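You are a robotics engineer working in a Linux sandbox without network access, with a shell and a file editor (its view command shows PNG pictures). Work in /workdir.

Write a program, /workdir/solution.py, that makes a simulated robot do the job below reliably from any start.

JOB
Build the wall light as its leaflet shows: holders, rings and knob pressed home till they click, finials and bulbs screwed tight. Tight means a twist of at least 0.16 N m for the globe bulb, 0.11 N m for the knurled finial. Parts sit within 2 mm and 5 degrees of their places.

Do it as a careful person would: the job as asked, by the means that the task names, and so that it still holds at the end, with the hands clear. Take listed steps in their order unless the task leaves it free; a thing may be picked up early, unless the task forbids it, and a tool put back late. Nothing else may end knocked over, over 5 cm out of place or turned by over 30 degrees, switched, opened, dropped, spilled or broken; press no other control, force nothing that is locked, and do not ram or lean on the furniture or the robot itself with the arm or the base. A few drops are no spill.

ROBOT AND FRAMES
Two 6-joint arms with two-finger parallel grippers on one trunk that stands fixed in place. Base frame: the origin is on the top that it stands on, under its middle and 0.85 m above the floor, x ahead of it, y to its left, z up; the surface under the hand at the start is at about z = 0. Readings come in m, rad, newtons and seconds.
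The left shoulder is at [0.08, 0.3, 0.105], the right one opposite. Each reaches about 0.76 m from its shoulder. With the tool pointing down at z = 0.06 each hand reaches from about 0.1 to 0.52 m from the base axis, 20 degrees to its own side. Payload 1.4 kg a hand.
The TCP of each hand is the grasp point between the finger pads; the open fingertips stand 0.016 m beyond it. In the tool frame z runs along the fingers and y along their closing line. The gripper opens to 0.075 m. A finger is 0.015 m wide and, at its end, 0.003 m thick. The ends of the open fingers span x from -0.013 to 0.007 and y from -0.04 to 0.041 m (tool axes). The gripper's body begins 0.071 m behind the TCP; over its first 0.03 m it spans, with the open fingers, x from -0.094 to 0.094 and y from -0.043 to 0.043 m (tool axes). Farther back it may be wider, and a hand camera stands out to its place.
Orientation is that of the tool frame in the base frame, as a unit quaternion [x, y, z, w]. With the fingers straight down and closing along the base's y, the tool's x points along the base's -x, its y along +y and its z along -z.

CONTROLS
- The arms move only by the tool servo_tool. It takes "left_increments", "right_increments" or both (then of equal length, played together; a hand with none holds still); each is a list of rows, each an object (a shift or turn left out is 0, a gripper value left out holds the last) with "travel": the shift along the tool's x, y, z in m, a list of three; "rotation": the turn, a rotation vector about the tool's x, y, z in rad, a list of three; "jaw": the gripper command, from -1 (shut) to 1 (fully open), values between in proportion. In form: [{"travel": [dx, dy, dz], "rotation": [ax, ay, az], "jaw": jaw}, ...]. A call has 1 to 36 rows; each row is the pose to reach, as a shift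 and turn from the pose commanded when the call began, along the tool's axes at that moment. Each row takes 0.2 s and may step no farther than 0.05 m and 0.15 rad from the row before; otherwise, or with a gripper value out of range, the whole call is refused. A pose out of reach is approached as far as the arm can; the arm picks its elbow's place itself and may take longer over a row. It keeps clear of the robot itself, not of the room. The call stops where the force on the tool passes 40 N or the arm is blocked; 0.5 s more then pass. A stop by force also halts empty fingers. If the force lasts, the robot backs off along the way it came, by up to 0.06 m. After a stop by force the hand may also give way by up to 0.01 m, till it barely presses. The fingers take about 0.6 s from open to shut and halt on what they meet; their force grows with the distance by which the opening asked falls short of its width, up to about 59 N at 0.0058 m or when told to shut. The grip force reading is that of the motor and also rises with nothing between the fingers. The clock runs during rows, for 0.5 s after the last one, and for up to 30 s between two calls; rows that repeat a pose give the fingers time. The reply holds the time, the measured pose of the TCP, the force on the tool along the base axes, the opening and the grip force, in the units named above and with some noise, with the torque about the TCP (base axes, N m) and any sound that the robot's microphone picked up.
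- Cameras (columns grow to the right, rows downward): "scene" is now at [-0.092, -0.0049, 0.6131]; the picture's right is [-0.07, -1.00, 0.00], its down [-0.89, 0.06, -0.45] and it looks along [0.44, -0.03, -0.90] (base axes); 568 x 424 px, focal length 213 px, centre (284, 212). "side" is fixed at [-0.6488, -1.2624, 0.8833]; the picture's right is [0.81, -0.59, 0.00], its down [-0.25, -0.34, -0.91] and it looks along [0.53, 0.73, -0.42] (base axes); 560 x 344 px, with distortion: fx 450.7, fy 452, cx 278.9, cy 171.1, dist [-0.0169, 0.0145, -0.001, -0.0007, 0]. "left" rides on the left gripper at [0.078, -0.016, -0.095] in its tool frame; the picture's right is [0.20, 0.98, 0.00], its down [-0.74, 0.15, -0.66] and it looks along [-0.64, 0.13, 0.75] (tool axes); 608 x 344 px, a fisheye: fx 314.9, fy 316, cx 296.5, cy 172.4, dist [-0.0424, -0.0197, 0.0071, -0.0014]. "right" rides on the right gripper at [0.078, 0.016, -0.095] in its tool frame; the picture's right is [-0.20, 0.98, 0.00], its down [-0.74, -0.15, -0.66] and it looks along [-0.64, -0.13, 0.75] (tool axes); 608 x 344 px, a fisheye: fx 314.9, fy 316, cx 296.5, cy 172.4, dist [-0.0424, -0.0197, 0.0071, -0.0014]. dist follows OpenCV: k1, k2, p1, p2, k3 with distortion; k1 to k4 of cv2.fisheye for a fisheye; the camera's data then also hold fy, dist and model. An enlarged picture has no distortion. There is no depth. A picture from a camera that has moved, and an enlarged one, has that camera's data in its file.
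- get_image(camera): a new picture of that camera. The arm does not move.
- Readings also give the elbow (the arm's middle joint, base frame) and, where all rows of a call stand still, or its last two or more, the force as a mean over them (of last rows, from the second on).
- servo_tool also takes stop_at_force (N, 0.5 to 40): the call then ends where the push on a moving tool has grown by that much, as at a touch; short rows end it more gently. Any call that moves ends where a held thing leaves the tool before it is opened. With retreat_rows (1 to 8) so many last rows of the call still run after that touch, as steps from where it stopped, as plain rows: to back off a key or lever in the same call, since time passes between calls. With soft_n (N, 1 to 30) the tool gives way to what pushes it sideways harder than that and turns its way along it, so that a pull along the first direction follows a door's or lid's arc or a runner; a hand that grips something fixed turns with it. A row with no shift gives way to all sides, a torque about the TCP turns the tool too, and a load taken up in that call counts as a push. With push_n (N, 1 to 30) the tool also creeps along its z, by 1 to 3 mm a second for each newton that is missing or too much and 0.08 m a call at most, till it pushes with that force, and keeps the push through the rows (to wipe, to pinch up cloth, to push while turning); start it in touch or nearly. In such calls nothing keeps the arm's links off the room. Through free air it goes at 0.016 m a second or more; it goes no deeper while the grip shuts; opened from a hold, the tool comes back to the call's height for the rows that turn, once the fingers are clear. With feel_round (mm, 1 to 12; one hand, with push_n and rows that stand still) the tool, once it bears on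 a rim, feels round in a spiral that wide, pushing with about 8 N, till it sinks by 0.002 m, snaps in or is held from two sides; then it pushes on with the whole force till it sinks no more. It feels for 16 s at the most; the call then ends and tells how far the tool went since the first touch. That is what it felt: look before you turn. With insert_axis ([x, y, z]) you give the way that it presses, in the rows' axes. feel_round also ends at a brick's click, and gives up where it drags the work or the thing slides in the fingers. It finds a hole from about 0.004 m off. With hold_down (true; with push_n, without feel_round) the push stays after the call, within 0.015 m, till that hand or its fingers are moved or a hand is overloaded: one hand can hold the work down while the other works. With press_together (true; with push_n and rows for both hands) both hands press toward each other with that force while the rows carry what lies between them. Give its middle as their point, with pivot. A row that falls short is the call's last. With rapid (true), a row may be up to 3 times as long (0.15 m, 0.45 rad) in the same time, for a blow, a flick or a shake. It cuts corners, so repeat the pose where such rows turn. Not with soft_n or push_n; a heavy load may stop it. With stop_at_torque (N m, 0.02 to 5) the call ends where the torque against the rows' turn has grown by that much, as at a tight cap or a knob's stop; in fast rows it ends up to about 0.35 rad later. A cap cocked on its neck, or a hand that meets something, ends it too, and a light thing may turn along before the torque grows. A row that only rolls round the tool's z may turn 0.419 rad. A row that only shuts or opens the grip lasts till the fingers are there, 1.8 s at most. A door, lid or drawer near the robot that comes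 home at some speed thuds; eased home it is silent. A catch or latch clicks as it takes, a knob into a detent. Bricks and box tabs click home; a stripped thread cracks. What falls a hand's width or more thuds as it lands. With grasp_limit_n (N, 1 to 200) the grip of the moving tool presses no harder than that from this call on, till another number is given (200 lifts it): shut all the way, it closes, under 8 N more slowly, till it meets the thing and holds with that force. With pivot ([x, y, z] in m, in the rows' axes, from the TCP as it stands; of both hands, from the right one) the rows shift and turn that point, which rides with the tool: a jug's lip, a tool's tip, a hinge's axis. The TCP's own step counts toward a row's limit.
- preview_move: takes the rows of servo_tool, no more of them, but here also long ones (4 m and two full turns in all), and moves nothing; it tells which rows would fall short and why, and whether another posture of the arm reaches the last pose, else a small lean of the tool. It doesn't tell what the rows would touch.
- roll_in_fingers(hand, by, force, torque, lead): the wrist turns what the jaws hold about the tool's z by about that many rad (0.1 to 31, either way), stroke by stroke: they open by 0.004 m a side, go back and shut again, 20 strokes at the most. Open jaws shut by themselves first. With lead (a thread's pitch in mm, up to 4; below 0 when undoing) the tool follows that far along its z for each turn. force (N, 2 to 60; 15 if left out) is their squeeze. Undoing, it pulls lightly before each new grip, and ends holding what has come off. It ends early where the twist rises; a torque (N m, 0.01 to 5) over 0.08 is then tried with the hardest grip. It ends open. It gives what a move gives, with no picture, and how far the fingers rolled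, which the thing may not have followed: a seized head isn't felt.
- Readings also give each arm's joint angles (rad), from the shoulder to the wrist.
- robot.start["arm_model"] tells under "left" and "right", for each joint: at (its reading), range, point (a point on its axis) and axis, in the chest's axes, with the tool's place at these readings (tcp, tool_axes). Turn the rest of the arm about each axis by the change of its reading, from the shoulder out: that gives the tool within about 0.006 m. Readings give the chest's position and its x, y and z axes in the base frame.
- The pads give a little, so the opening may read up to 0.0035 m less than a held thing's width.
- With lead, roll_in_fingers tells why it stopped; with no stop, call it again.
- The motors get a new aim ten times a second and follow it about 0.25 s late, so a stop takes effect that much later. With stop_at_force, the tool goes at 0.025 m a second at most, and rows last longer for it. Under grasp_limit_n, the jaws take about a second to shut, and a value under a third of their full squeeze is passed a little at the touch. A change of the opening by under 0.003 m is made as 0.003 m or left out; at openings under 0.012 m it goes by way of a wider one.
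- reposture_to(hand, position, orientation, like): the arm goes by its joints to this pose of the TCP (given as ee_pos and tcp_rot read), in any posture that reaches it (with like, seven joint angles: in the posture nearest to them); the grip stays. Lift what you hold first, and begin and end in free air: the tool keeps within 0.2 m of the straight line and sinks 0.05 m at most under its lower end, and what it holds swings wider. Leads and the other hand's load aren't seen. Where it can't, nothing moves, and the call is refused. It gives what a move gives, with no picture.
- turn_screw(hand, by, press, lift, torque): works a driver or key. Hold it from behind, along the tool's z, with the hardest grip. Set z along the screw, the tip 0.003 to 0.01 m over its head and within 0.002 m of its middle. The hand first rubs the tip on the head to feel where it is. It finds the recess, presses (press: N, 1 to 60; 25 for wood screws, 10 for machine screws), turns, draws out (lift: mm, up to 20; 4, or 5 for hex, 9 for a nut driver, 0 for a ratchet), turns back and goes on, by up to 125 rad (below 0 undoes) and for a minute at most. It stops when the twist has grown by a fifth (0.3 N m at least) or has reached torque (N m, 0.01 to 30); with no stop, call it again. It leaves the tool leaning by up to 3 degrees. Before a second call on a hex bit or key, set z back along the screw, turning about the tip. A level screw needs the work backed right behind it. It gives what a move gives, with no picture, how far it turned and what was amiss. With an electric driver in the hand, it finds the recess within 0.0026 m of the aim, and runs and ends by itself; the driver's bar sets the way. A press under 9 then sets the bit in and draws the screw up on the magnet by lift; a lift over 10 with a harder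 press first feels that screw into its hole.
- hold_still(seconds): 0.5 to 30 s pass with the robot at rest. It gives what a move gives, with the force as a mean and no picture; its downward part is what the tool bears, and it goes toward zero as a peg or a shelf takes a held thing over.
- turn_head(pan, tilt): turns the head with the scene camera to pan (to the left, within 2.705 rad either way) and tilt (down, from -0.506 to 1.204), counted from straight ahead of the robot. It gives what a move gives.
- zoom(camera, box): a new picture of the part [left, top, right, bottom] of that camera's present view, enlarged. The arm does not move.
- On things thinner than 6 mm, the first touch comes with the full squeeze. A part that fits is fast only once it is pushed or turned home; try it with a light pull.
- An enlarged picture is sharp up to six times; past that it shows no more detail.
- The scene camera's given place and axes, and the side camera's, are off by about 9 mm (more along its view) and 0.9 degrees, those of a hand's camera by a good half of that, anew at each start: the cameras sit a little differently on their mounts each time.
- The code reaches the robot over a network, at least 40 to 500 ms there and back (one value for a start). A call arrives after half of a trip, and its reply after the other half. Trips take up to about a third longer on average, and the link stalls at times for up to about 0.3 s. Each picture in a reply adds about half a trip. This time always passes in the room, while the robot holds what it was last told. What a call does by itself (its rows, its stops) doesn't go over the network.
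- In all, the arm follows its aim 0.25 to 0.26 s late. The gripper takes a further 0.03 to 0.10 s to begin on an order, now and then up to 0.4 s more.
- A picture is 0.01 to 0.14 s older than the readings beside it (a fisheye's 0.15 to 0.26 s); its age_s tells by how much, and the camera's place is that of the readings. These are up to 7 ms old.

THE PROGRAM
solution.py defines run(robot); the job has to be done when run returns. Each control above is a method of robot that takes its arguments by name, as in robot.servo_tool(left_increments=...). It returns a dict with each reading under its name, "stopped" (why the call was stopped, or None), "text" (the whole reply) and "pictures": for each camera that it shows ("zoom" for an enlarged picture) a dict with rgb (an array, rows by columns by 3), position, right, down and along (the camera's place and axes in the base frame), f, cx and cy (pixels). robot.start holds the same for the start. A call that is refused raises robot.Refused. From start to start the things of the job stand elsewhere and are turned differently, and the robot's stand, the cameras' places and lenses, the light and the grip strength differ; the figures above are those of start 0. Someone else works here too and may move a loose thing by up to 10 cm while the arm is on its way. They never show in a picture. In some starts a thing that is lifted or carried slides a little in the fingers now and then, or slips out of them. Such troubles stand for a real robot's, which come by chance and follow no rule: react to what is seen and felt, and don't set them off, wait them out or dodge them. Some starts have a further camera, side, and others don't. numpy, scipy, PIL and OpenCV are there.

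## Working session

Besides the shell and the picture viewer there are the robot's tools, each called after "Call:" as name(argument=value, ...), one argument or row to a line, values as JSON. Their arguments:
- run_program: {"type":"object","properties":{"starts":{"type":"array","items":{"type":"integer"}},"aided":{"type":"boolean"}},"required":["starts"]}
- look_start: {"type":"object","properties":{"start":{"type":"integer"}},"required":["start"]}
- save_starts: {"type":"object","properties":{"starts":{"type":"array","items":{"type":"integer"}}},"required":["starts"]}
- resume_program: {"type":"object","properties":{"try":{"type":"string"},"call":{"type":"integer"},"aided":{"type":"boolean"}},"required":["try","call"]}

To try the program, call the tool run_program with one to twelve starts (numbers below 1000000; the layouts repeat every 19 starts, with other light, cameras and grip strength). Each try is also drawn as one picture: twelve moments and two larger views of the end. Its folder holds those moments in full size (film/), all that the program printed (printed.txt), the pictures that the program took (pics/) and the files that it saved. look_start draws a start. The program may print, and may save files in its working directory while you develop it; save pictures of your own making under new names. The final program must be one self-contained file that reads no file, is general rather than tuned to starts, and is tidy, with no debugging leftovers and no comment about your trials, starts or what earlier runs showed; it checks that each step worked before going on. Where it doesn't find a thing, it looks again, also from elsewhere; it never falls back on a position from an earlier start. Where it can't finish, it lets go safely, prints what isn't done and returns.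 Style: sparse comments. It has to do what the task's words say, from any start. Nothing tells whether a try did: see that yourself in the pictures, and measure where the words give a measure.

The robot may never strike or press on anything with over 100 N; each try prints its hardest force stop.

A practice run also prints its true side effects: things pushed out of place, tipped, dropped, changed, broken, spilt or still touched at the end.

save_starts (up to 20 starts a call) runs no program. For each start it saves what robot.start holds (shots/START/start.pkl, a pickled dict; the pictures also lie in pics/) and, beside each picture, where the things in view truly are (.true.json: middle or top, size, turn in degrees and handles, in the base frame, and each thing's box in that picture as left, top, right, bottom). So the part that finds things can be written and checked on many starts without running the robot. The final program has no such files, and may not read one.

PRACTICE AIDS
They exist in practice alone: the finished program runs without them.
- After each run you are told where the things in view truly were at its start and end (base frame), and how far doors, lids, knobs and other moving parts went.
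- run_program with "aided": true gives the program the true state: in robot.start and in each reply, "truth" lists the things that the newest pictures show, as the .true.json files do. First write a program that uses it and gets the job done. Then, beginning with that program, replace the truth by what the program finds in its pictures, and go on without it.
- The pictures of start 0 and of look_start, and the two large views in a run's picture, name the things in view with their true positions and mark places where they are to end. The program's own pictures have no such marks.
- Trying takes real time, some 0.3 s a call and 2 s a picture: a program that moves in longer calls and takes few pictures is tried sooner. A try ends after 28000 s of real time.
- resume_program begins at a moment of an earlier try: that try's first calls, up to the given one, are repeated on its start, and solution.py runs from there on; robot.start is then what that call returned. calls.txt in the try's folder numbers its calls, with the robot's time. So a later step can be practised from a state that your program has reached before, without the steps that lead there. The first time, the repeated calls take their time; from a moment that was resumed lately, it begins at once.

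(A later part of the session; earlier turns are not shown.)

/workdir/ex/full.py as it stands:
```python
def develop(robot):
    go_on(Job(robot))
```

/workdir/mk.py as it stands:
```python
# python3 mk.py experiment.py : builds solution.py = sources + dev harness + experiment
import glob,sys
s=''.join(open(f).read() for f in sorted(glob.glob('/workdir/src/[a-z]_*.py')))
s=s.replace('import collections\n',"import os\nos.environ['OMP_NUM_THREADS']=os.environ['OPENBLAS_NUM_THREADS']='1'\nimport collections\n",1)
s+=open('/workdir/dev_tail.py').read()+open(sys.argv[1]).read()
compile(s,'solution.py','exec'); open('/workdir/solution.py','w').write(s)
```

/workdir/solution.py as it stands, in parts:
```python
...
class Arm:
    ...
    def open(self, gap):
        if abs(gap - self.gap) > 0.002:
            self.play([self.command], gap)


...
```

```bash
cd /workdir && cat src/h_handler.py
```

```text
# ---------------------------------------------------------------- handling

TIP, HOVER, SET_RISE, MOST_LEAN, DETOUR, SHAVES = 0.016, 0.035, 0.025, 54, 1.0, (0.001, -0.002, -0.005)
Stance = collections.namedtuple('Stance', 'cost tool gap')
Plan = collections.namedtuple('Plan', 'cost arm thing clasp pick target put')


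def cheapest(options):
    return min(filter(None, options), key=lambda option: option.cost, default=None)


@functools.cache
def clasps(kind, most_lean):
    """The tool's poses in the frame of a part that it holds, with their costs. For a mere move, lean hardly counts and
    a long part may be taken by its ends; to fit a bulb, the camera should see its cap."""
    move = most_lean > MOST_LEAN
    worth = lambda lean: 0.1 * abs(lean * RAD) if move else abs(lean * RAD) + (kind is BULB) * (2 if lean < 0 else 0.4 * (lean < 10))
    options = [(worth(lean) + 0.15 * k + abs(skew), kind.grip, lean, skew, depth)
               for lean in range(-174, 181, 6) if abs(lean) <= most_lean for k, depth in enumerate(kind.depths)
               for skew in ((0, -0.6, 0.6) if move and kind is BULB else (0,))]
    if move and kind in (HOLDER, FINIAL):
        options += [(0.8, kind.height / 2, 90, skew * RAD, kind.depths[1]) for skew in (-90, 90)]
    return [(cost, tool_pose(EZ * grip, 0, lean * RAD) @ spin(skew) @ shift(x=0.002, z=depth - TIP))
            for cost, grip, lean, skew, depth in sorted(options)]


def ways_round(kind, T):
    """The part's pose turned about its axis in each way that it may be taken, with a cost."""
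    if kind is PLATE:
        return [(T, 0), (T @ spin(math.pi), 0)]
    if T[2, 2] > 0.9 or T[2, 2] < -0.9:
        return [(T @ spin(k * math.pi / 12), 0) for k in range(24)]
    y = unit(cross(EZ, T[:3, 2]))
    T = pose(np.c_[cross(y, T[:3, 2]), y, T[:3, 2]], T[:3, 3])
    return [(T @ spin(half + a), abs(a)) for half in (0, math.pi) for a in (0, -0.25, 0.25, -0.5, 0.5)]


def nearest_like(kind, T, target):
    """The target, turned about its axis to be as like T as it can."""
    x = inv(target)[:3, :3] @ between(T[:3, 2], target[:3, 2]) @ T[:3, 0]
    turn = math.atan2(x[1], x[0])
    return target @ spin(round(turn / math.pi) * math.pi if kind is PLATE else turn)


def deepest(arm, q, kind, T):
    """The posture that is commanded to bring a part to T: beyond q where it is pressed home there."""
    return q + arm.pressing(q, 28) if kind in (HOLDER, RING, KNOB) and T[2, 3] > SLAB_TOP else q


class Handler(Surveyor):
    """Picks parts up and sets them down."""

    def __init__(self, robot):
        super().__init__(robot)
        self.least, self.stances = SHAVES[0], {}
        self.start_afresh()

    def start_afresh(self):
        self.lost, self.search = None, None
        for arm in self.arms:
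            arm.refused = []

    def stance(self, arm, space, kind, T, G, rise):
        """The handiest pose of the tool for a part at T, held at G, that is free for a straight rise."""
        key = arm, T.tobytes(), G.tobytes(), rise, self.least
        if key not in self.stances:
            self.stances[key] = self.best_stance(arm, space, kind, T, G, rise, self.least)
        return self.stances[key]

    @staticmethod
    def best_stance(arm, space, kind, T, G, rise, least):
        options, best, width = [], Stance(math.inf, None, None), kind.span(inv(G))
        tight = lambda gap: (max(0, 0.009 - gap) / 0.008) ** 2 if gap > least else math.inf
        for turned, cost in ways_round(kind, T):
            tool = turned @ G
            q = arm.solve(tool, 0.05) if tool[2, 2] < -0.35 else None
            top = None if q is None else arm.solve(shift(z=rise) @ tool, 0.04)
            if top is not None and all(abs(top - refused).max() > 0.15 for refused in arm.refused):
                cramped = max(0, 0.15 - min(arm.chain.margin(q), arm.chain.margin(top)))
                options.append((cost + 1.5 * (1 + tool[2, 2]) + 3 * cramped + 0.1 * abs(q[5]), tool, q, top))
        for cost, tool, q, top in sorted(options, key=lambda o: o[0]):
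            if cost >= best.cost - 0.02:
                break
            sight = np.linspace(apply(tool, arm.eye[:3, 3]), tool[:3, 3], 12)[:-2] + 0.5 * rise * EZ
            cost += 0.5 * (space.gap(np.c_[sight, np.full(10, 0.006)]) < 0)
            room = guard_gap(arm, arm.chain.frames(deepest(arm, q, kind, T)), width)
            for extra, play in ((0, 0.016), (0.1, 0.01), (0.25, 0.006), (0.5, 0.0045)):
                opening, gap = min(0.075, width + play), room
                for s in (0, 0.15, 0.35, 0.65, 1):
                    if cost + extra + tight(gap) < best.cost - 0.02:
                        gap = min(gap, space.hand_gap(arm, q + s * (top - q), opening, T=shift(z=s * rise) @ tool))
                if cost + extra + tight(gap) < best.cost - 0.02:
                    best = Stance(cost + extra + tight(gap), tool, opening)
                if gap < least - 0.04:
                    break
        return best if best.gap else None

    def plan(self, arm, thing, targets, rise, most_lean, start=None):
        """The handiest way for this arm to take a thing, from where it is or from start, straight to a (cost, pose) target."""
        kind, space, best = thing.kind, self.bench.space(arm, [thing], others=False), None
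        doubt = 0.3 * thing.strikes + 2 * max(0, 0.7 - thing.score)
        for cost, G in clasps(kind, most_lean):
            for more, target in targets:
                more += doubt + cost
                pick = (best is None or more < best.cost) and self.stance(arm, space, kind, thing.T if start is None else start, G, HOVER)
                put = pick and (best is None or more + pick.cost < best.cost) and self.stance(arm, space, kind, target, G, rise)
                best = cheapest([best, put and Plan(more + pick.cost + put.cost, arm, thing, G, pick, target, put)])
        return best

    def rests(self, thing, arms, lying):
        """Poses on clear ground, handy for these arms, in which a thing may stand, or lie with its top toward the last arm."""
        bench, kind, spots = self.bench, thing.kind, []
        space = Space(bench.furniture() + [s for t in bench.things if t is not thing for s in t.solids()])
        for xy in (vec(x, y) for x in np.arange(0.1, bench.back, 0.02) for y in np.arange(*bench.ends, 0.02)):
            reach = [norm(xy - arm.foot[:2, 3]) for arm in arms]
            floors = {bench.floor(xy + d) for d in itertools.product((-0.035, 0.035), repeat=2)}
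            if min(reach) > 0.19 and max(reach) < 0.48 and norm(xy) > 0.17 and len(floors) == 1:
                gap = space.gap(np.array([[*xy, bench.floor(xy) + 0.025, 0.02]]))
                cost = 3 * max(abs(r - 0.3) for r in reach) + 15 * (Space.FAR - gap) + 0.3 * norm(xy - thing.centre[:2])
                if gap > kind.radius - 0.008:
                    spots.append((cost + 0.2 * (lying and not bench.floor(xy)), xy))
        used = []
        for _, xy in sorted(spots, key=lambda s: s[0]):
            if len(used) < 4 and all(norm(xy - other) > 0.05 for other in used):
                used.append(xy)
                bearing = math.atan2(*(arms[-1].foot[:2, 3] - xy)[::-1])
                bearings = bearing + (vec(0, -1.2, 1.2, -1.9, 1.9) if kind is BULB else vec(0, -1, 1))
                postures = [(t * RAD, a) for t in kind.lies[:1] or [88] * (thing.T[2, 2] < -0.5) for a in bearings] if lying else [(0, 0)]
                for T in (kind.resting(xy, bench.floor(xy), *posture) for posture in postures):
                    if (lying or kind is not BULB) and space.gap(np.c_[apply(T, kind.rim), np.zeros(len(kind.rim))]) > 0.006:
                        yield T

    def detour(self, thing, ideal, direct, lying):
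        """The handiest way to set a thing down where direct(thing, pose) has a plan for it, or where it can be stood up."""
        def onward(rest):
            if thing.kind is BULB or not lying:
                return direct(thing, rest)
            xy = thing.kind.centre(rest)[:2]
            return self.plan(ideal.arm, thing, [(DETOUR + ideal.cost, thing.kind.resting(xy, self.bench.floor(xy)))], SET_RISE, 90, rest)

        plans = []
        for arm in self.arms:
            space = self.bench.space(arm, [thing], others=False)
            if any(self.stance(arm, space, thing.kind, thing.T, G, HOVER) for _, G in clasps(thing.kind, 180)):
                ways = [(onward(rest), rest) for rest in self.rests(thing, (arm, ideal.arm), lying)]
                targets = [(DETOUR + way.cost + 0.02 * k, rest) for k, (way, rest) in enumerate(ways) if way]
                plans.append(self.plan(arm, thing, targets, SET_RISE, 180))
        return cheapest(plans)

    def handiest(self, thing, target, rise):
        """The plan that suits target best, wherever the thing is now; a closer shave where there is no other."""
        self.stances = {}
        for self.least in SHAVES:
            plan = cheapest(self.plan(arm, thing, [(0, target)], rise, MOST_LEAN, target) for arm in self.arms)
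            if plan:
                return plan
        raise Trouble(f'no hand reaches the place of the {thing.kind.name}')

    def choose(self, things, target, rise, spare_lean):
        """The next move with one of these things: straight to target where that is handy, else to a rest on the way."""
        ideal = self.handiest(things[0], target, rise)
        for k, self.least in enumerate(SHAVES[SHAVES.index(self.least):]):
            lean = min(MOST_LEAN, abs(math.asin(ideal.clasp[0, 2])) / RAD + spare_lean + 12 * k + 1)
            direct = lambda thing, start=None: cheapest(self.plan(arm, thing, [(0, target)], rise, lean, start) for arm in self.arms)
            plan = cheapest(map(direct, things))
            for lying, bearable in ((False, 1.5), (True, 3.5)):
                if plan is None or plan.cost > ideal.cost + bearable:
                    plan = cheapest([plan, *(self.detour(thing, ideal, direct, lying) for thing in things)])
            if plan:
                return plan
        return None

    def inspect(self, arm, thing):
        """Looks at a thing from close by."""
        kind = thing.kind
        distance, radius = (0.3, 0.16) if kind is PLATE else (0.17, kind.height / 2 + 0.03)
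        axis = thing.T[:3, 2] if kind is HOLDER and not thing.upright else None
        if self.stand_over(arm, thing.centre, distance, axis):
            return self.refind(arm, thing, self.view_from_hand(arm, thing.centre, radius), thorough=True)
        thing.sure = True
        return True

    def refind(self, arm, thing, view, thorough=False):
        """Corrects a thing's pose from a close view; True where it is about as it was thought to be."""
        kind, before, bench = thing.kind, copy.copy(thing), self.bench
        among = [(bench.assembly(), bench.board)] if thing.askew else None
        view = view.without(*among[0]) if among else view
        fits = [rest_fit(view, kind, thing.T, 0.005 if among else 0.003, 5000 if among else 1500, among)]
        doubtful = thorough or not fits[0] or fits[0].score < (0.8 if kind is KNOB else 0.6)
        if doubtful and kind is not PLATE and (among or bench.open_ground(thing.centre[:2], 0.1)):
            others = [(t.kind, t.T) for t in bench.things if t is not thing and (t.kind.tint == kind.tint if t.fitted else t.likely)]
            near = lambda xy: np.linalg.norm(xy - before.centre[:2], axis=-1) < 0.025
            fits += spot(view, kind, bench.floor, near, others, 2, among)
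        fit = max(filter(None, fits), key=lambda f: f.score, default=None)
        log('refind', kind.name, [f and round(f.score, 2) for f in fits], fit and (kind.centre(fit.T) - before.centre) * 1e3, fit and fit.T[:3, 2], fit and fit.sure)
        if fit and thing.score > 0.8 and norm(kind.centre(fit.T) - thing.centre) < 0.004:
            fit.score = max(fit.score, 0.85 * fit.quality)
        if not fit or fit.score < (0.62 if bench.outskirts(thing.centre[:2]) else 0.5):
            self.lose(thing)
            return False
        thing.seen(fit)
        return norm(thing.centre - before.centre) < 0.008 and angle_of(thing.T[:3, 2], before.T[:3, 2]) < 0.25

    def lose(self, thing, fell=False):
        """Forgets a thing; the next search begins where it was, unless it was only a doubtful find."""
        self.bench.things.remove(thing)
        fell = fell or self.bench.on_board(thing.centre[:2])
        if fell or thing.score > 0.8:
            thing.askew = thing.askew or fell
            self.lost, self.search = thing, None

    def recheck(self, arm, thing):
        kind = thing.kind
        size = 0.11 if kind is PLATE else max(kind.radius, kind.height / 2) + 0.02
        return self.refind(arm, thing, self.view_from_hand(arm, thing.centre, size))

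    def take(self, plan, recheck):
        """Shuts the fingers on the planned thing; False where it has to be planned anew."""
        arm, thing, kind = plan.arm, plan.thing, plan.thing.kind
        self.make_room(arm)
        if (thing.askew or not thing.upright) and (thing.sharpness < 3500 or not thing.sure) and not self.inspect(arm, thing):
            return False
        taken, planned = plan.pick.tool @ inv(plan.clasp), arm.solve(shift(z=HOVER) @ plan.pick.tool)
        above = arm.solve(shift(z=HOVER) @ nearest_like(kind, taken, thing.T) @ plan.clasp, 0.01)
        wide = min(0.075, plan.pick.gap + 0.02 * (guard_gap(arm, arm.chain.frames(planned), 0.075) > 0.015))
        if above is None or not self.travel(arm, above, gap=wide, rest=2, then=[arm.solve(plan.pick.tool)]):
            arm.refused.append(planned)
            return False
        if not recheck(arm, thing):
            if thing not in self.bench.things:
                arm.refused.append(planned)
            return False
        tool = nearest_like(kind, taken, thing.T) @ plan.clasp
        reach = min(HOVER, kind.height - kind.grip + kind.depths[0] + 0.004 if thing.upright else kind.radius + 0.012)
        stopped = arm.glide(shift(z=reach) @ tool, gap=plan.pick.gap)
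        arm.settle(shift(z=reach) @ tool, 0.001)
        stopped = stopped or arm.glide(shift(z=0.004) @ tool, pace=0.008) or arm.glide(tool, rest=0)
        log('at part', stopped, (arm.tool[:3, 3] - tool[:3, 3]) * 1e3, arm.force)
        if not stopped and arm.tool[2, 3] - tool[2, 3] < 0.005:
            arm.settle(tool, 0.001, tries=2)
        if not stopped and norm(arm.tool[:3, 3] - tool[:3, 3]) < 0.0035:
            hold = inv(arm.tool) @ nearest_like(kind, taken, thing.T)
            arm.grip(kind.squeeze)
            log('gripped', arm.opening, arm.reply[arm.name + '_grip_force'], (arm.tool[:3, 3] - tool[:3, 3]) * 1e3)
            if -0.005 < arm.opening - kind.span(hold) < 0.002:
                arm.held, arm.hold = thing, centred(kind, hold)
                return True
            arm.open(plan.pick.gap)
        else:
            arm.refused.append(planned)
        arm.glide(shift(z=HOVER) @ tool)
        thing.sharpness, thing.strikes = 1, thing.strikes + 1
        return False

    def pick(self, plan):
        if self.take(plan, self.recheck):
            plan.arm.glide(shift(z=0.012) @ plan.arm.tool, shift(z=HOVER) @ plan.arm.tool)
        return self.holding(plan.arm)

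    def holding(self, arm):
        """Is the part still in the fingers? One that has slipped out is forgotten."""
        if arm.held and arm.empty:
            log('LOST', arm.held.kind.name, arm.opening, arm.tool[:3, 3] * 1e3)
            arm.held.T = arm.tool @ arm.hold
            self.lose(arm.held, fell=True)
            arm.held = None
        return arm.held is not None

    def sight_held(self, arm):
        """Measures how the part sits in the fingers."""
        kind = arm.held.kind
        size = 0.1 if kind is PLATE else max(kind.radius, kind.height / 2) + 0.012
        view = arm.look(apply(arm.tool @ arm.hold, EZ * kind.height / 2), size)
        view.cov = np.zeros((6, 6))
        about = adjoint(inv(arm.hold) @ pose(p=apply(arm.hold, EZ * kind.grip)))
        T, shape, fits = view.T @ inv(arm.eye) @ arm.hold, kind.outside if kind is BULB else kind.shape, []
        tilt = 0.001 if axis_hidden(view, kind, T) else 0.03 if kind.height > 0.03 else 0.008
        for doubt, tilt in ((1, tilt), (4, 0.1 if tilt > 0.001 else tilt)):
            skew = tilt if kind is BULB else 0.008
            spread = about * vec(0.0012 * doubt, 0.0005, 0.001 * doubt, skew, tilt, skew)
            fits += filter(None, [find(view, shape, T, spread, tries=1500 * doubt)])
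        log('held', kind.name, *('%.2f %s' % (f.quality, np.linalg.solve(about, untwist(inv(arm.hold) @ arm.eye @ f.C)) * 1e3) for f in fits))
        fit = max(fits, key=lambda f: f.quality - 0.1 * fits.index(f), default=None)
        if fit and fit.quality > 0.42:
            arm.hold = arm.eye @ fit.C
            return True
        return False

    def carry(self, arm, target, rise):
        """Brings the held part over target and measures it there; gives the stance, or None."""
        for _ in range(4):
            hold = arm.hold
            stance = self.best_stance(arm, self.bench.space(arm, [arm.held]), arm.held.kind, target, inv(hold), rise, self.least - 0.004)
            if stance is None:
                break
            above = arm.solve(shift(z=rise) @ stance.tool)
            arrived = self.travel(arm, above, rest=2, then=[deepest(arm, arm.solve(stance.tool), arm.held.kind, target)])
            if not self.holding(arm):
                break
            if not arrived:
                arm.refused.append(above)
            elif not self.sight_held(arm) or norm(arm.hold[:3, 3] - hold[:3, 3]) < 0.003:
                return stance
        return None

    def tool_for(self, arm, target):
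        """The tool's pose, the nearest to its present one, that puts the held part at target."""
        return nearest_like(arm.held.kind, arm.tool @ arm.hold, target) @ inv(arm.hold)

    def release(self, arm, rise):
        """Opens the fingers as far as they have room, and lifts them off."""
        thing, tool, space = arm.held, arm.tool, self.bench.space(arm, [arm.held])
        gap = max((thing.kind.span(arm.hold) + play for play in (0.012, 0.008, 0.0045)),
                  key=lambda gap: min(0.003, space.hand_gap(arm, arm.q, gap)) + 0.05 * gap)
        thing.T, arm.held = tool @ arm.hold, None
        arm.open(gap)
        log('release', gap, arm.opening)
        if arm.glide(shift(z=0.01) @ tool, shift(z=rise) @ tool):
            arm.glide(tool @ shift(z=-rise))

    def set_down(self, arm, targets):
        """Sets the held part down in the first of these poses that the arm can reach."""
        thing = arm.held
        for target in targets:
            if self.carry(arm, target, SET_RISE):
                tool = self.tool_for(arm, target)
                arm.glide(shift(z=0.005) @ tool)
                arm.settle(shift(z=0.005) @ tool, 0.002, tries=2)
                stopped = arm.glide(shift(z=-0.002) @ tool, pace=0.004, free=False)
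                log('set down', (arm.tool[:3, 3] - tool[:3, 3]) * 1e3, arm.force)
                if stopped or arm.tool[2, 3] - tool[2, 3] > 0.007:
                    arm.glide(shift(z=SET_RISE) @ tool)
                elif self.holding(arm):
                    self.release(arm, SET_RISE)
                    thing.T = shift(*(thing.centre - thing.kind.centre(target))[:2]) @ target
                    thing.askew, thing.sharpness = False, 1000
            if not self.holding(arm):
                return
        raise Trouble(f'there is no place to put the {thing.kind.name} down')

    def resorts(self, arm):
        """All poses in which the held part might be set down, the one that it came from last."""
        return itertools.chain(self.rests(arm.held, [arm], False), self.rests(arm.held, [arm], True), [arm.held.T])

    def locate(self, kind, near):
        """The parts of a kind to choose from, fallen ones before all others; looks for one that is missing."""
        bench, lost = self.bench, self.lost
        if kind in bench.missing():
            self.search = self.search or self.searches(kind, lost.centre if lost else near, lost if lost and lost.askew else None)
            any(kind not in bench.missing() for _ in self.search)
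        things = sorted((t for t in bench.loose(kind) if t.likely), key=lambda t: t.strikes - t.score)
        if not things:
            raise Trouble(f'no {kind.name} is to be found')
        return [t for t in things if t.askew] or things

    def advance(self, things, target, rise, spare_lean):
        """Makes one move with one of these things; gives the arm that then holds it ready for target, or None."""
        plan = self.choose(things, target, rise, spare_lean)
        if plan is None:
            log('no plan', things[0].kind.name, [t.centre * 1e3 for t in things])
            self.make_room(min(self.arms, key=lambda arm: norm(arm.foot[:3, 3] - things[0].centre)))
            things[0].strikes += 2
            self.inspect(self.busy, things[0])
            return None
        log('plan', plan.thing.kind.name, plan.arm.name, 'direct' * (plan.target is target), 'cost %.2f' % plan.cost, plan.thing.centre * 1e3, 'lean %.0f' % (math.atan2(plan.clasp[0, 2], -plan.clasp[2, 2]) / RAD), '%.2f %.3f %.2f %.3f' % (plan.pick.cost, plan.pick.gap, plan.put.cost, plan.put.gap), plan.thing.kind.centre(plan.target) * 1e3, self.least)
        if self.pick(plan) and plan.target is not target:
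            self.set_down(plan.arm, itertools.chain([plan.target], self.resorts(plan.arm)))
        return plan.arm if plan.arm.held else None


def centred(kind, hold):
    """How a part at hold, in the tool's frame, sits once the fingers have shut on it."""
    R, endwise = hold[:3, :3], kind.span(hold) != kind.width
    grip, across = (kind.height / 2, R[:, 2]) if endwise else (kind.grip, R[:, 1])
    if endwise or kind is PLATE:
        R = between(across, EY * np.sign(across[1])) @ R
    elif kind is not BULB:
        R = between(R[:, 2], unit(R[:, 2] * (1, 0, 1))) @ R
    return pose(R, apply(hold, EZ * grip) * (1, 0, 1)) @ shift(z=-grip)
```

```bash
cd /workdir && cat src/i_job.py
```

```text
# ---------------------------------------------------------------- assembly

# a part's places on the board, the heights of its foot there and as it enters, and the lean in degrees to spare
Step = collections.namedtuple('Step', 'kind places height entry fixing lean')
Step.rise = property(lambda step: step.entry - step.height + 0.014)
STEPS = [Step(HOLDER, SEATS, 0.0222, SEAT_TOP, 'press', 18), Step(PLATE, SEATS[1:2], 0.028, 0.0585, None, 24),
         Step(FINIAL, STUDS, PLATE_TOP, STUD_TOP, 'screw', 12), Step(ROSETTE, SEATS, PLATE_TOP, HOLDER_TOP, None, 24),
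         Step(SHADE, SEATS, 0.056, HOLDER_TOP, None, 24), Step(RING, SEATS, 0.059, HOLDER_TOP, 'press', 24),
         Step(BULB, SEATS, 0.055, HOLDER_TOP, 'screw', 42), Step(KNOB, [SHAFT], 0.0225, SHAFT_TOP, 'press', 18)]
Thread = collections.namedtuple('Thread', 'pitch turns torque squeeze')
THREADS = {FINIAL: Thread(0.001, 6, 0.11, 60), BULB: Thread(0.003, 3, 0.16, 30)}
PROBES = [(0, 0)] + [(r * math.cos(a), r * math.sin(a)) for r, n in ((0.001, 5), (0.002, 9)) for a in np.arange(n) * 2 * math.pi / n]
TURN = 2 * math.pi


def swung(T, about, angle):
    return pose(p=about[:3, 3]) @ spin(angle) @ pose(p=-about[:3, 3]) @ T


class Job(Handler):
    """Fits the parts to the board."""

    def sight_board(self, arm, at, least=0.36, cover=None):
        """The fit of the board round one of its points; its level is where that point lies for this arm."""
        bench = self.bench
        view = self.view_from_hand(arm, apply(bench.board, (*at, 0.04)), 0.085)
        if arm.held:
            cover = [(arm.held.kind.outside, inv(arm.eye) @ arm.hold)]
        elif cover:
            cover = [(cover.kind.outside, inv(view.T) @ cover.T)]
        for doubt in (1, 8) if least > 0.3 else (1,):
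            spread = np.diag(vec(0.001 * doubt, 0.001 * doubt, 0.0005, 0.002, 0.002, 0.008 * doubt))
            fit = find(view, bench.assembly(), bench.board, spread, cover, 1000 * doubt)
            log('board', fit and round(fit.quality, 2), fit and fit.count, fit and untwist(inv(bench.board) @ fit.T) * 1e3)
            if fit and fit.quality > least:
                board = levelled(fit.T)
                fit.level = pose(p=apply(fit.T, (*at, 0.05)) - apply(board, (*at, 0.05))) @ board
                bench.move_board(levelled(fit.level))
                return fit
        return None

    def aim(self, arm, at):
        """Sights the board; where the held part hides it, first from one side."""
        fit, home, tool = self.sight_board(arm, at), arm.q, arm.tool
        for side in (0.07, -0.07) * (fit is None):
            q = arm.solve(shift(z=0.015) @ tool @ shift(y=side))
            fit = q is not None and self.travel(arm, q, rest=2) and self.sight_board(arm, at)
            if fit and self.travel(arm, home, rest=2):
                return (self.sight_board(arm, at, 0.1) or fit).level
        return fit.level if fit else None

    def foot(self, arm, target):
        """Where the held part's foot is, from target."""
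        return apply(arm.tool, arm.hold[:3, 3]) - target[:3, 3]

    def hover(self, arm, T):
        arm.glide(self.tool_for(arm, T), pace=0.006)
        arm.settle(self.tool_for(arm, T), 0.0005, arm.hold[:3, 3], tries=3)

    def enter(self, arm, step, target, size):
        """Feels the held part in over its rim, at places up to size aside; gives the place where it went in, or None."""
        entry, push = step.entry - step.height, 4 if step.fixing == 'press' else 0
        for x, y in (p for p in PROBES if norm(p) < size):
            at = lambda z: shift(x, y, entry + z) @ target
            self.hover(arm, at(0.003))
            if not self.holding(arm):
                return None
            before = self.foot(arm, target)
            arm.glide(self.tool_for(arm, at(-0.007)), pace=0.004, free=False, rest=2, push=push)
            off = self.foot(arm, target)
            log('probe', before * 1e3, off * 1e3, entry * 1e3, arm.force)
            if not self.holding(arm):
                return None
            if off[2] < entry - 0.0017 or (push and arm.clicked):
                return shift(*off[:2] / 2) @ target
        arm.glide(self.tool_for(arm, at(0.014)))
        return None

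    def press(self, arm, step, target):
        """Presses the held part home, harder and harder till it clicks."""
        arm.grip(60)
        for force in (6, 12, 18, 24, 29, 33):
            if arm.clicked or arm.empty:
                break
            arm.glide(self.tool_for(arm, target), push=force, free=False, rest=2)
            log('press', force, self.foot(arm, target) * 1e3, arm.force, arm.opening)
        arm.glide(arm.tool, free=False)
        return arm.clicked

    def wiggle(self, arm, target, heights, size, turns):
        """Moves the held part between two heights in small circles; the plate swivels as well."""
        poses = []
        for share in np.linspace(0, 1, 8 * turns + 1)[1:]:
            radius, angle = size * math.sin(math.pi * share) ** 0.5, share * turns * TURN
            aside = shift(*radius * heading(angle)[:2], np.interp(share, (0, 1), heights))
            poses.append(self.tool_for(arm, aside @ target @ spin(12 * radius * math.sin(1.6 * angle))))
        arm.glide(*poses, pace=0.002, turn=0.012, free=False)
        log('wiggle', np.array(heights) * 1e3, self.foot(arm, target) * 1e3, arm.force)
        return self.foot(arm, target)[2]

    def draw_off(self, arm, step, target):
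        self.wiggle(arm, target, (self.foot(arm, target)[2], step.entry - step.height + 0.002), 0.001, 2)
        arm.glide(self.tool_for(arm, shift(z=step.rise) @ target))

    def lower(self, arm, step, target, size):
        """Wiggles the held part down till it rests; where it sticks, it is drawn off again. Gives its place, or None."""
        entry = step.entry - step.height
        self.hover(arm, shift(z=entry + 0.003) @ target)
        levels = [entry + 0.001, *np.linspace(entry - 0.005, -0.003, round(entry / 0.009) + 1)]
        for k, heights in enumerate(zip(levels, levels[1:])):
            height = self.wiggle(arm, target, heights, 0.001 if k else size, 2 if k else 4)
            if not self.holding(arm):
                return None
            if height > heights[1] + (0.005 if k else 0.003):
                self.draw_off(arm, step, target)
                return None
        arm.glide(arm.tool, free=False)
        return target

    def sweep(self, arm, tool, target, gap):
        """How far the hand can turn from tool round the upright through target: forward (clockwise) and back."""
        space, ends = self.bench.space(arm, [arm.held]), []
        for step in (-0.1, 0.1):
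            angle, last = 0.0, arm.solve(tool, 0.0)
            while last is not None:
                q, top = (arm.solve(shift(z=z) @ swung(tool, target, angle + step), 0.05) for z in (-0.003, 0.009))
                if q is None or top is None or abs(q - last).max() > 0.35 or space.hand_gap(arm, q, gap) < self.least:
                    break
                angle, last = angle + step, q
            ends.append(angle)
        return ends

    def swing(self, arm, tool, target, angles, heights, **options):
        """Turns the hand between two angles, the part between two heights; gives the stop and the angle reached."""
        shares = np.linspace(0, 1, 2 + int(abs(angles[1] - angles[0]) / 0.2))[1:]
        stopped = arm.glide(*(swung(shift(z=np.interp(s, (0, 1), heights)) @ tool, target, np.interp(s, (0, 1), angles))
                              for s in shares), free=arm.gap > 0, **options)
        middle = sum(angles) / 2
        return stopped, middle + wrap(rotvec(arm.tool[:3, :3] @ tool[:3, :3].T)[2] - middle)

    def screw(self, arm, step, target):
        """Turns the held part in, stroke by stroke; True where it came tight after its thread's turns."""
        thing, thread, tool = arm.held, THREADS[step.kind], self.tool_for(arm, target)
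        height = lambda more=0.0: thread.pitch * max(0, thread.turns - (thing.turned + more) / TURN)
        gap, angle, snug, fresh, done = step.kind.width + 0.01, 0.0, False, thing.turned == 0, False
        low, high = self.sweep(arm, tool, target, gap)
        log('sweep', low, high)
        arm.glide(shift(z=height() - 0.003) @ tool, free=False, pace=0.004)
        while thing.turned < (thread.turns + 2) * TURN and high - low > 0.25:
            if angle - low < min(0.4, (high - low) / 2):
                arm.open(gap)
                stopped, angle = self.swing(arm, tool, target, (angle, high), [height()] * 2, turn=0.28, rapid=True)
                high = angle - 0.1 if stopped else high
                if abs(self.foot(arm, target)[2] - height()) > 0.003:
                    arm.settle(swung(shift(z=height()) @ tool, target, angle), 0.002, tries=2)
            arm.grip(thread.squeeze if snug or thing.turned > 1.5 * TURN else step.kind.squeeze)
            if arm.empty:
                return False
            end = max(low, angle - 0.35) if snug else low
            stopped, reached = self.swing(arm, tool, target, (angle, end), (height() - 0.002, height(angle - end) - 0.002),
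                                          turn=0.02 if snug else 0.14, stop_at_torque=thread.torque * (1.7 if snug else 1.4))
            thing.turned, angle = thing.turned + max(angle - reached, 0.05), reached
            log('stroke', round(thing.turned / RAD), snug, (stopped or '')[:50], (self.foot(arm, target) - height() * EZ) * 1e3, arm.torque, arm.opening)
            tight = 'torque' in (stopped or '') or arm.torque[2] > thread.torque + 0.09
            done, snug, low = tight and snug, tight, angle + 0.1 if stopped and not tight else low
            if done or (fresh and high - low < 0.7 and thing.turned > 1):
                break
        arm.open(gap)
        self.swing(arm, tool, target, (angle, 0.0), [height()] * 2)
        return done and thing.turned > 0.8 * thread.turns * TURN

    def insert(self, arm, step, at):
        """Sets the held part into its place; gives that place as the arm sees it, or None."""
        place, arm.held.turned = shift(*at, step.height), 0.0
        for size in (0.0012, 0.0021, 0.0015):
            if not self.carry(arm, self.bench.board @ place, step.rise):
                break
            board = self.aim(arm, at)
            if not self.holding(arm):
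                break
            if board is None:
                self.park(arm)
                self.bench.track_board()
                continue
            arm.clicked = False
            target = (self.enter if step.fixing else self.lower)(arm, step, board @ place, size)
            if target is not None or not arm.held:
                return target
        if arm.held:
            self.set_down(arm, self.resorts(arm))
        return None

    def sight_place(self, step, at, arm, thing):
        """Measures how high a part sits over its place; False where it is not seen there."""
        board = self.sight_board(arm, at, cover=thing)
        if board is None:
            return False
        place, reach = shift(*at, step.height), step.entry - step.height
        board.view.cov = np.zeros((6, 6))
        fit = find(board.view, step.kind.outside, board.T @ shift(z=min(reach, 0.01) / 2) @ place,
                   np.diag((5e-4, 5e-4, 0.004, 0.01, 0.01, 1e-4)), [(self.bench.assembly(), board.C)], 500)
        log('place', fit and round(fit.quality, 2), fit and fit.count, fit and untwist(inv(board.T @ place) @ fit.T) * 1e3)
        high = (inv(board.T @ place) @ fit.T)[2, 3] if fit and fit.quality > 0.35 else math.inf
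        if -0.005 < high < reach:
            thing.T, thing.askew = self.bench.board @ shift(z=high) @ place, False
        return -0.005 < high < reach

    def seen_seated(self, step, at, arm, thing):
        """Looks for a part in its place, if need be from a second viewpoint; one that is not there counts as fallen."""
        sight = lambda: self.sight_place(step, at, arm, thing)
        home = arm.q
        if sight() or (self.stand_over(arm, thing.centre, 0.2) and sight() and self.travel(arm, home)):
            return True
        self.lose(thing, fell=True)
        return False

    def seated(self, step, at):
        """A loose part that has got into its place, if there is one."""
        p = apply(self.bench.board, (*at, 0))
        return next((t for t in self.bench.loose(step.kind) if t.upright and norm((t.T[:3, 3] - p)[:2]) < 0.005
                     and step.height - 0.005 < t.T[2, 3] < step.entry), None)

    def retake(self, thing, step, at):
        """Takes a seated part where it sits; one that is not to be fixed is drawn off and set in anew."""
        plan = self.handiest(thing, thing.T, 0.01 if step.fixing else step.rise)
        log('retake', plan.arm.name, thing.centre * 1e3)
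        arm, plan.arm.clicked = plan.arm, False
        if not self.take(plan, functools.partial(self.seen_seated, step, at)):
            return arm, None
        target = pose(self.bench.board[:3, :3], (*thing.T[:2, 3], step.height))
        if step.fixing:
            return arm, target
        self.draw_off(arm, step, target)
        return arm, self.insert(arm, step, at) if self.holding(arm) else None

    def fit(self, step, at):
        """Fits one part; after a mishap it takes the part anew, where it sits or wherever it has got to."""
        bench, place, tries, felt = self.bench, shift(*at, step.height), 0, False
        self.start_afresh()
        refusals = lambda: sum(len(arm.refused) for arm in self.arms)
        while tries < 20:
            things, before = self.locate(step.kind, apply(bench.board, (*at, 0))), refusals()
            seated = self.seated(step, at)
            if seated:
                arm, target = self.retake(seated, step, at)
            else:
                arm, felt = self.advance(things, bench.board @ place, step.rise, step.lean), False
                target = arm and self.insert(arm, step, at)
            if target is not None:
                thing = arm.held
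                felt = not step.fixing or getattr(self, step.fixing)(arm, step, target) or felt
                self.release(arm, step.rise)
                play = 0.0035 if felt else 0.0016 if seated and step.fixing == 'press' else 0
                if self.seen_seated(step, at, arm, thing) and abs(thing.T[2, 3] - step.height) < play:
                    thing.place, thing.T = place, bench.board @ place
                    log('DONE', step.kind.name, at, felt)
                    return
                log('FAILED', step.kind.name, at, felt)
            tries += 3 if target is not None else 0.3 if refusals() > before else 1
        raise Trouble(f'the {step.kind.name} will not go home')

    def build(self):
        self.survey()
        for step in STEPS:
            for at in step.places:
                self.fit(step, at)

    def finish(self):
        """Sets down what is held, clears the hands and names what is not fitted."""
        for arm in self.arms:
            with contextlib.suppress(Trouble, self.robot.Refused):
                if self.holding(arm):
                    self.set_down(arm, self.resorts(arm))
                self.park(arm)
        fitted = [t.kind for t in self.bench.things if t.fitted]
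        return [f'{s.kind.count - fitted.count(s.kind)} x {s.kind.name}' for s in STEPS if fitted.count(s.kind) < s.kind.count]
```

```bash
cd /workdir && python3 mk.py ex/full.py && python3 -c "
import ast;ast.parse(open('solution.py').read());print('ok')" && df -h /workdir | tail -1 && du -sh runs && nproc && free -m
```

```text
ok
/dev/vda        252G  4.0G   78G   5% /
2.5G	runs
2
               total        used        free      shared  buff/cache   available
Mem:            3984         376        2245          13        1607        3608
Swap:              0           0           0
```

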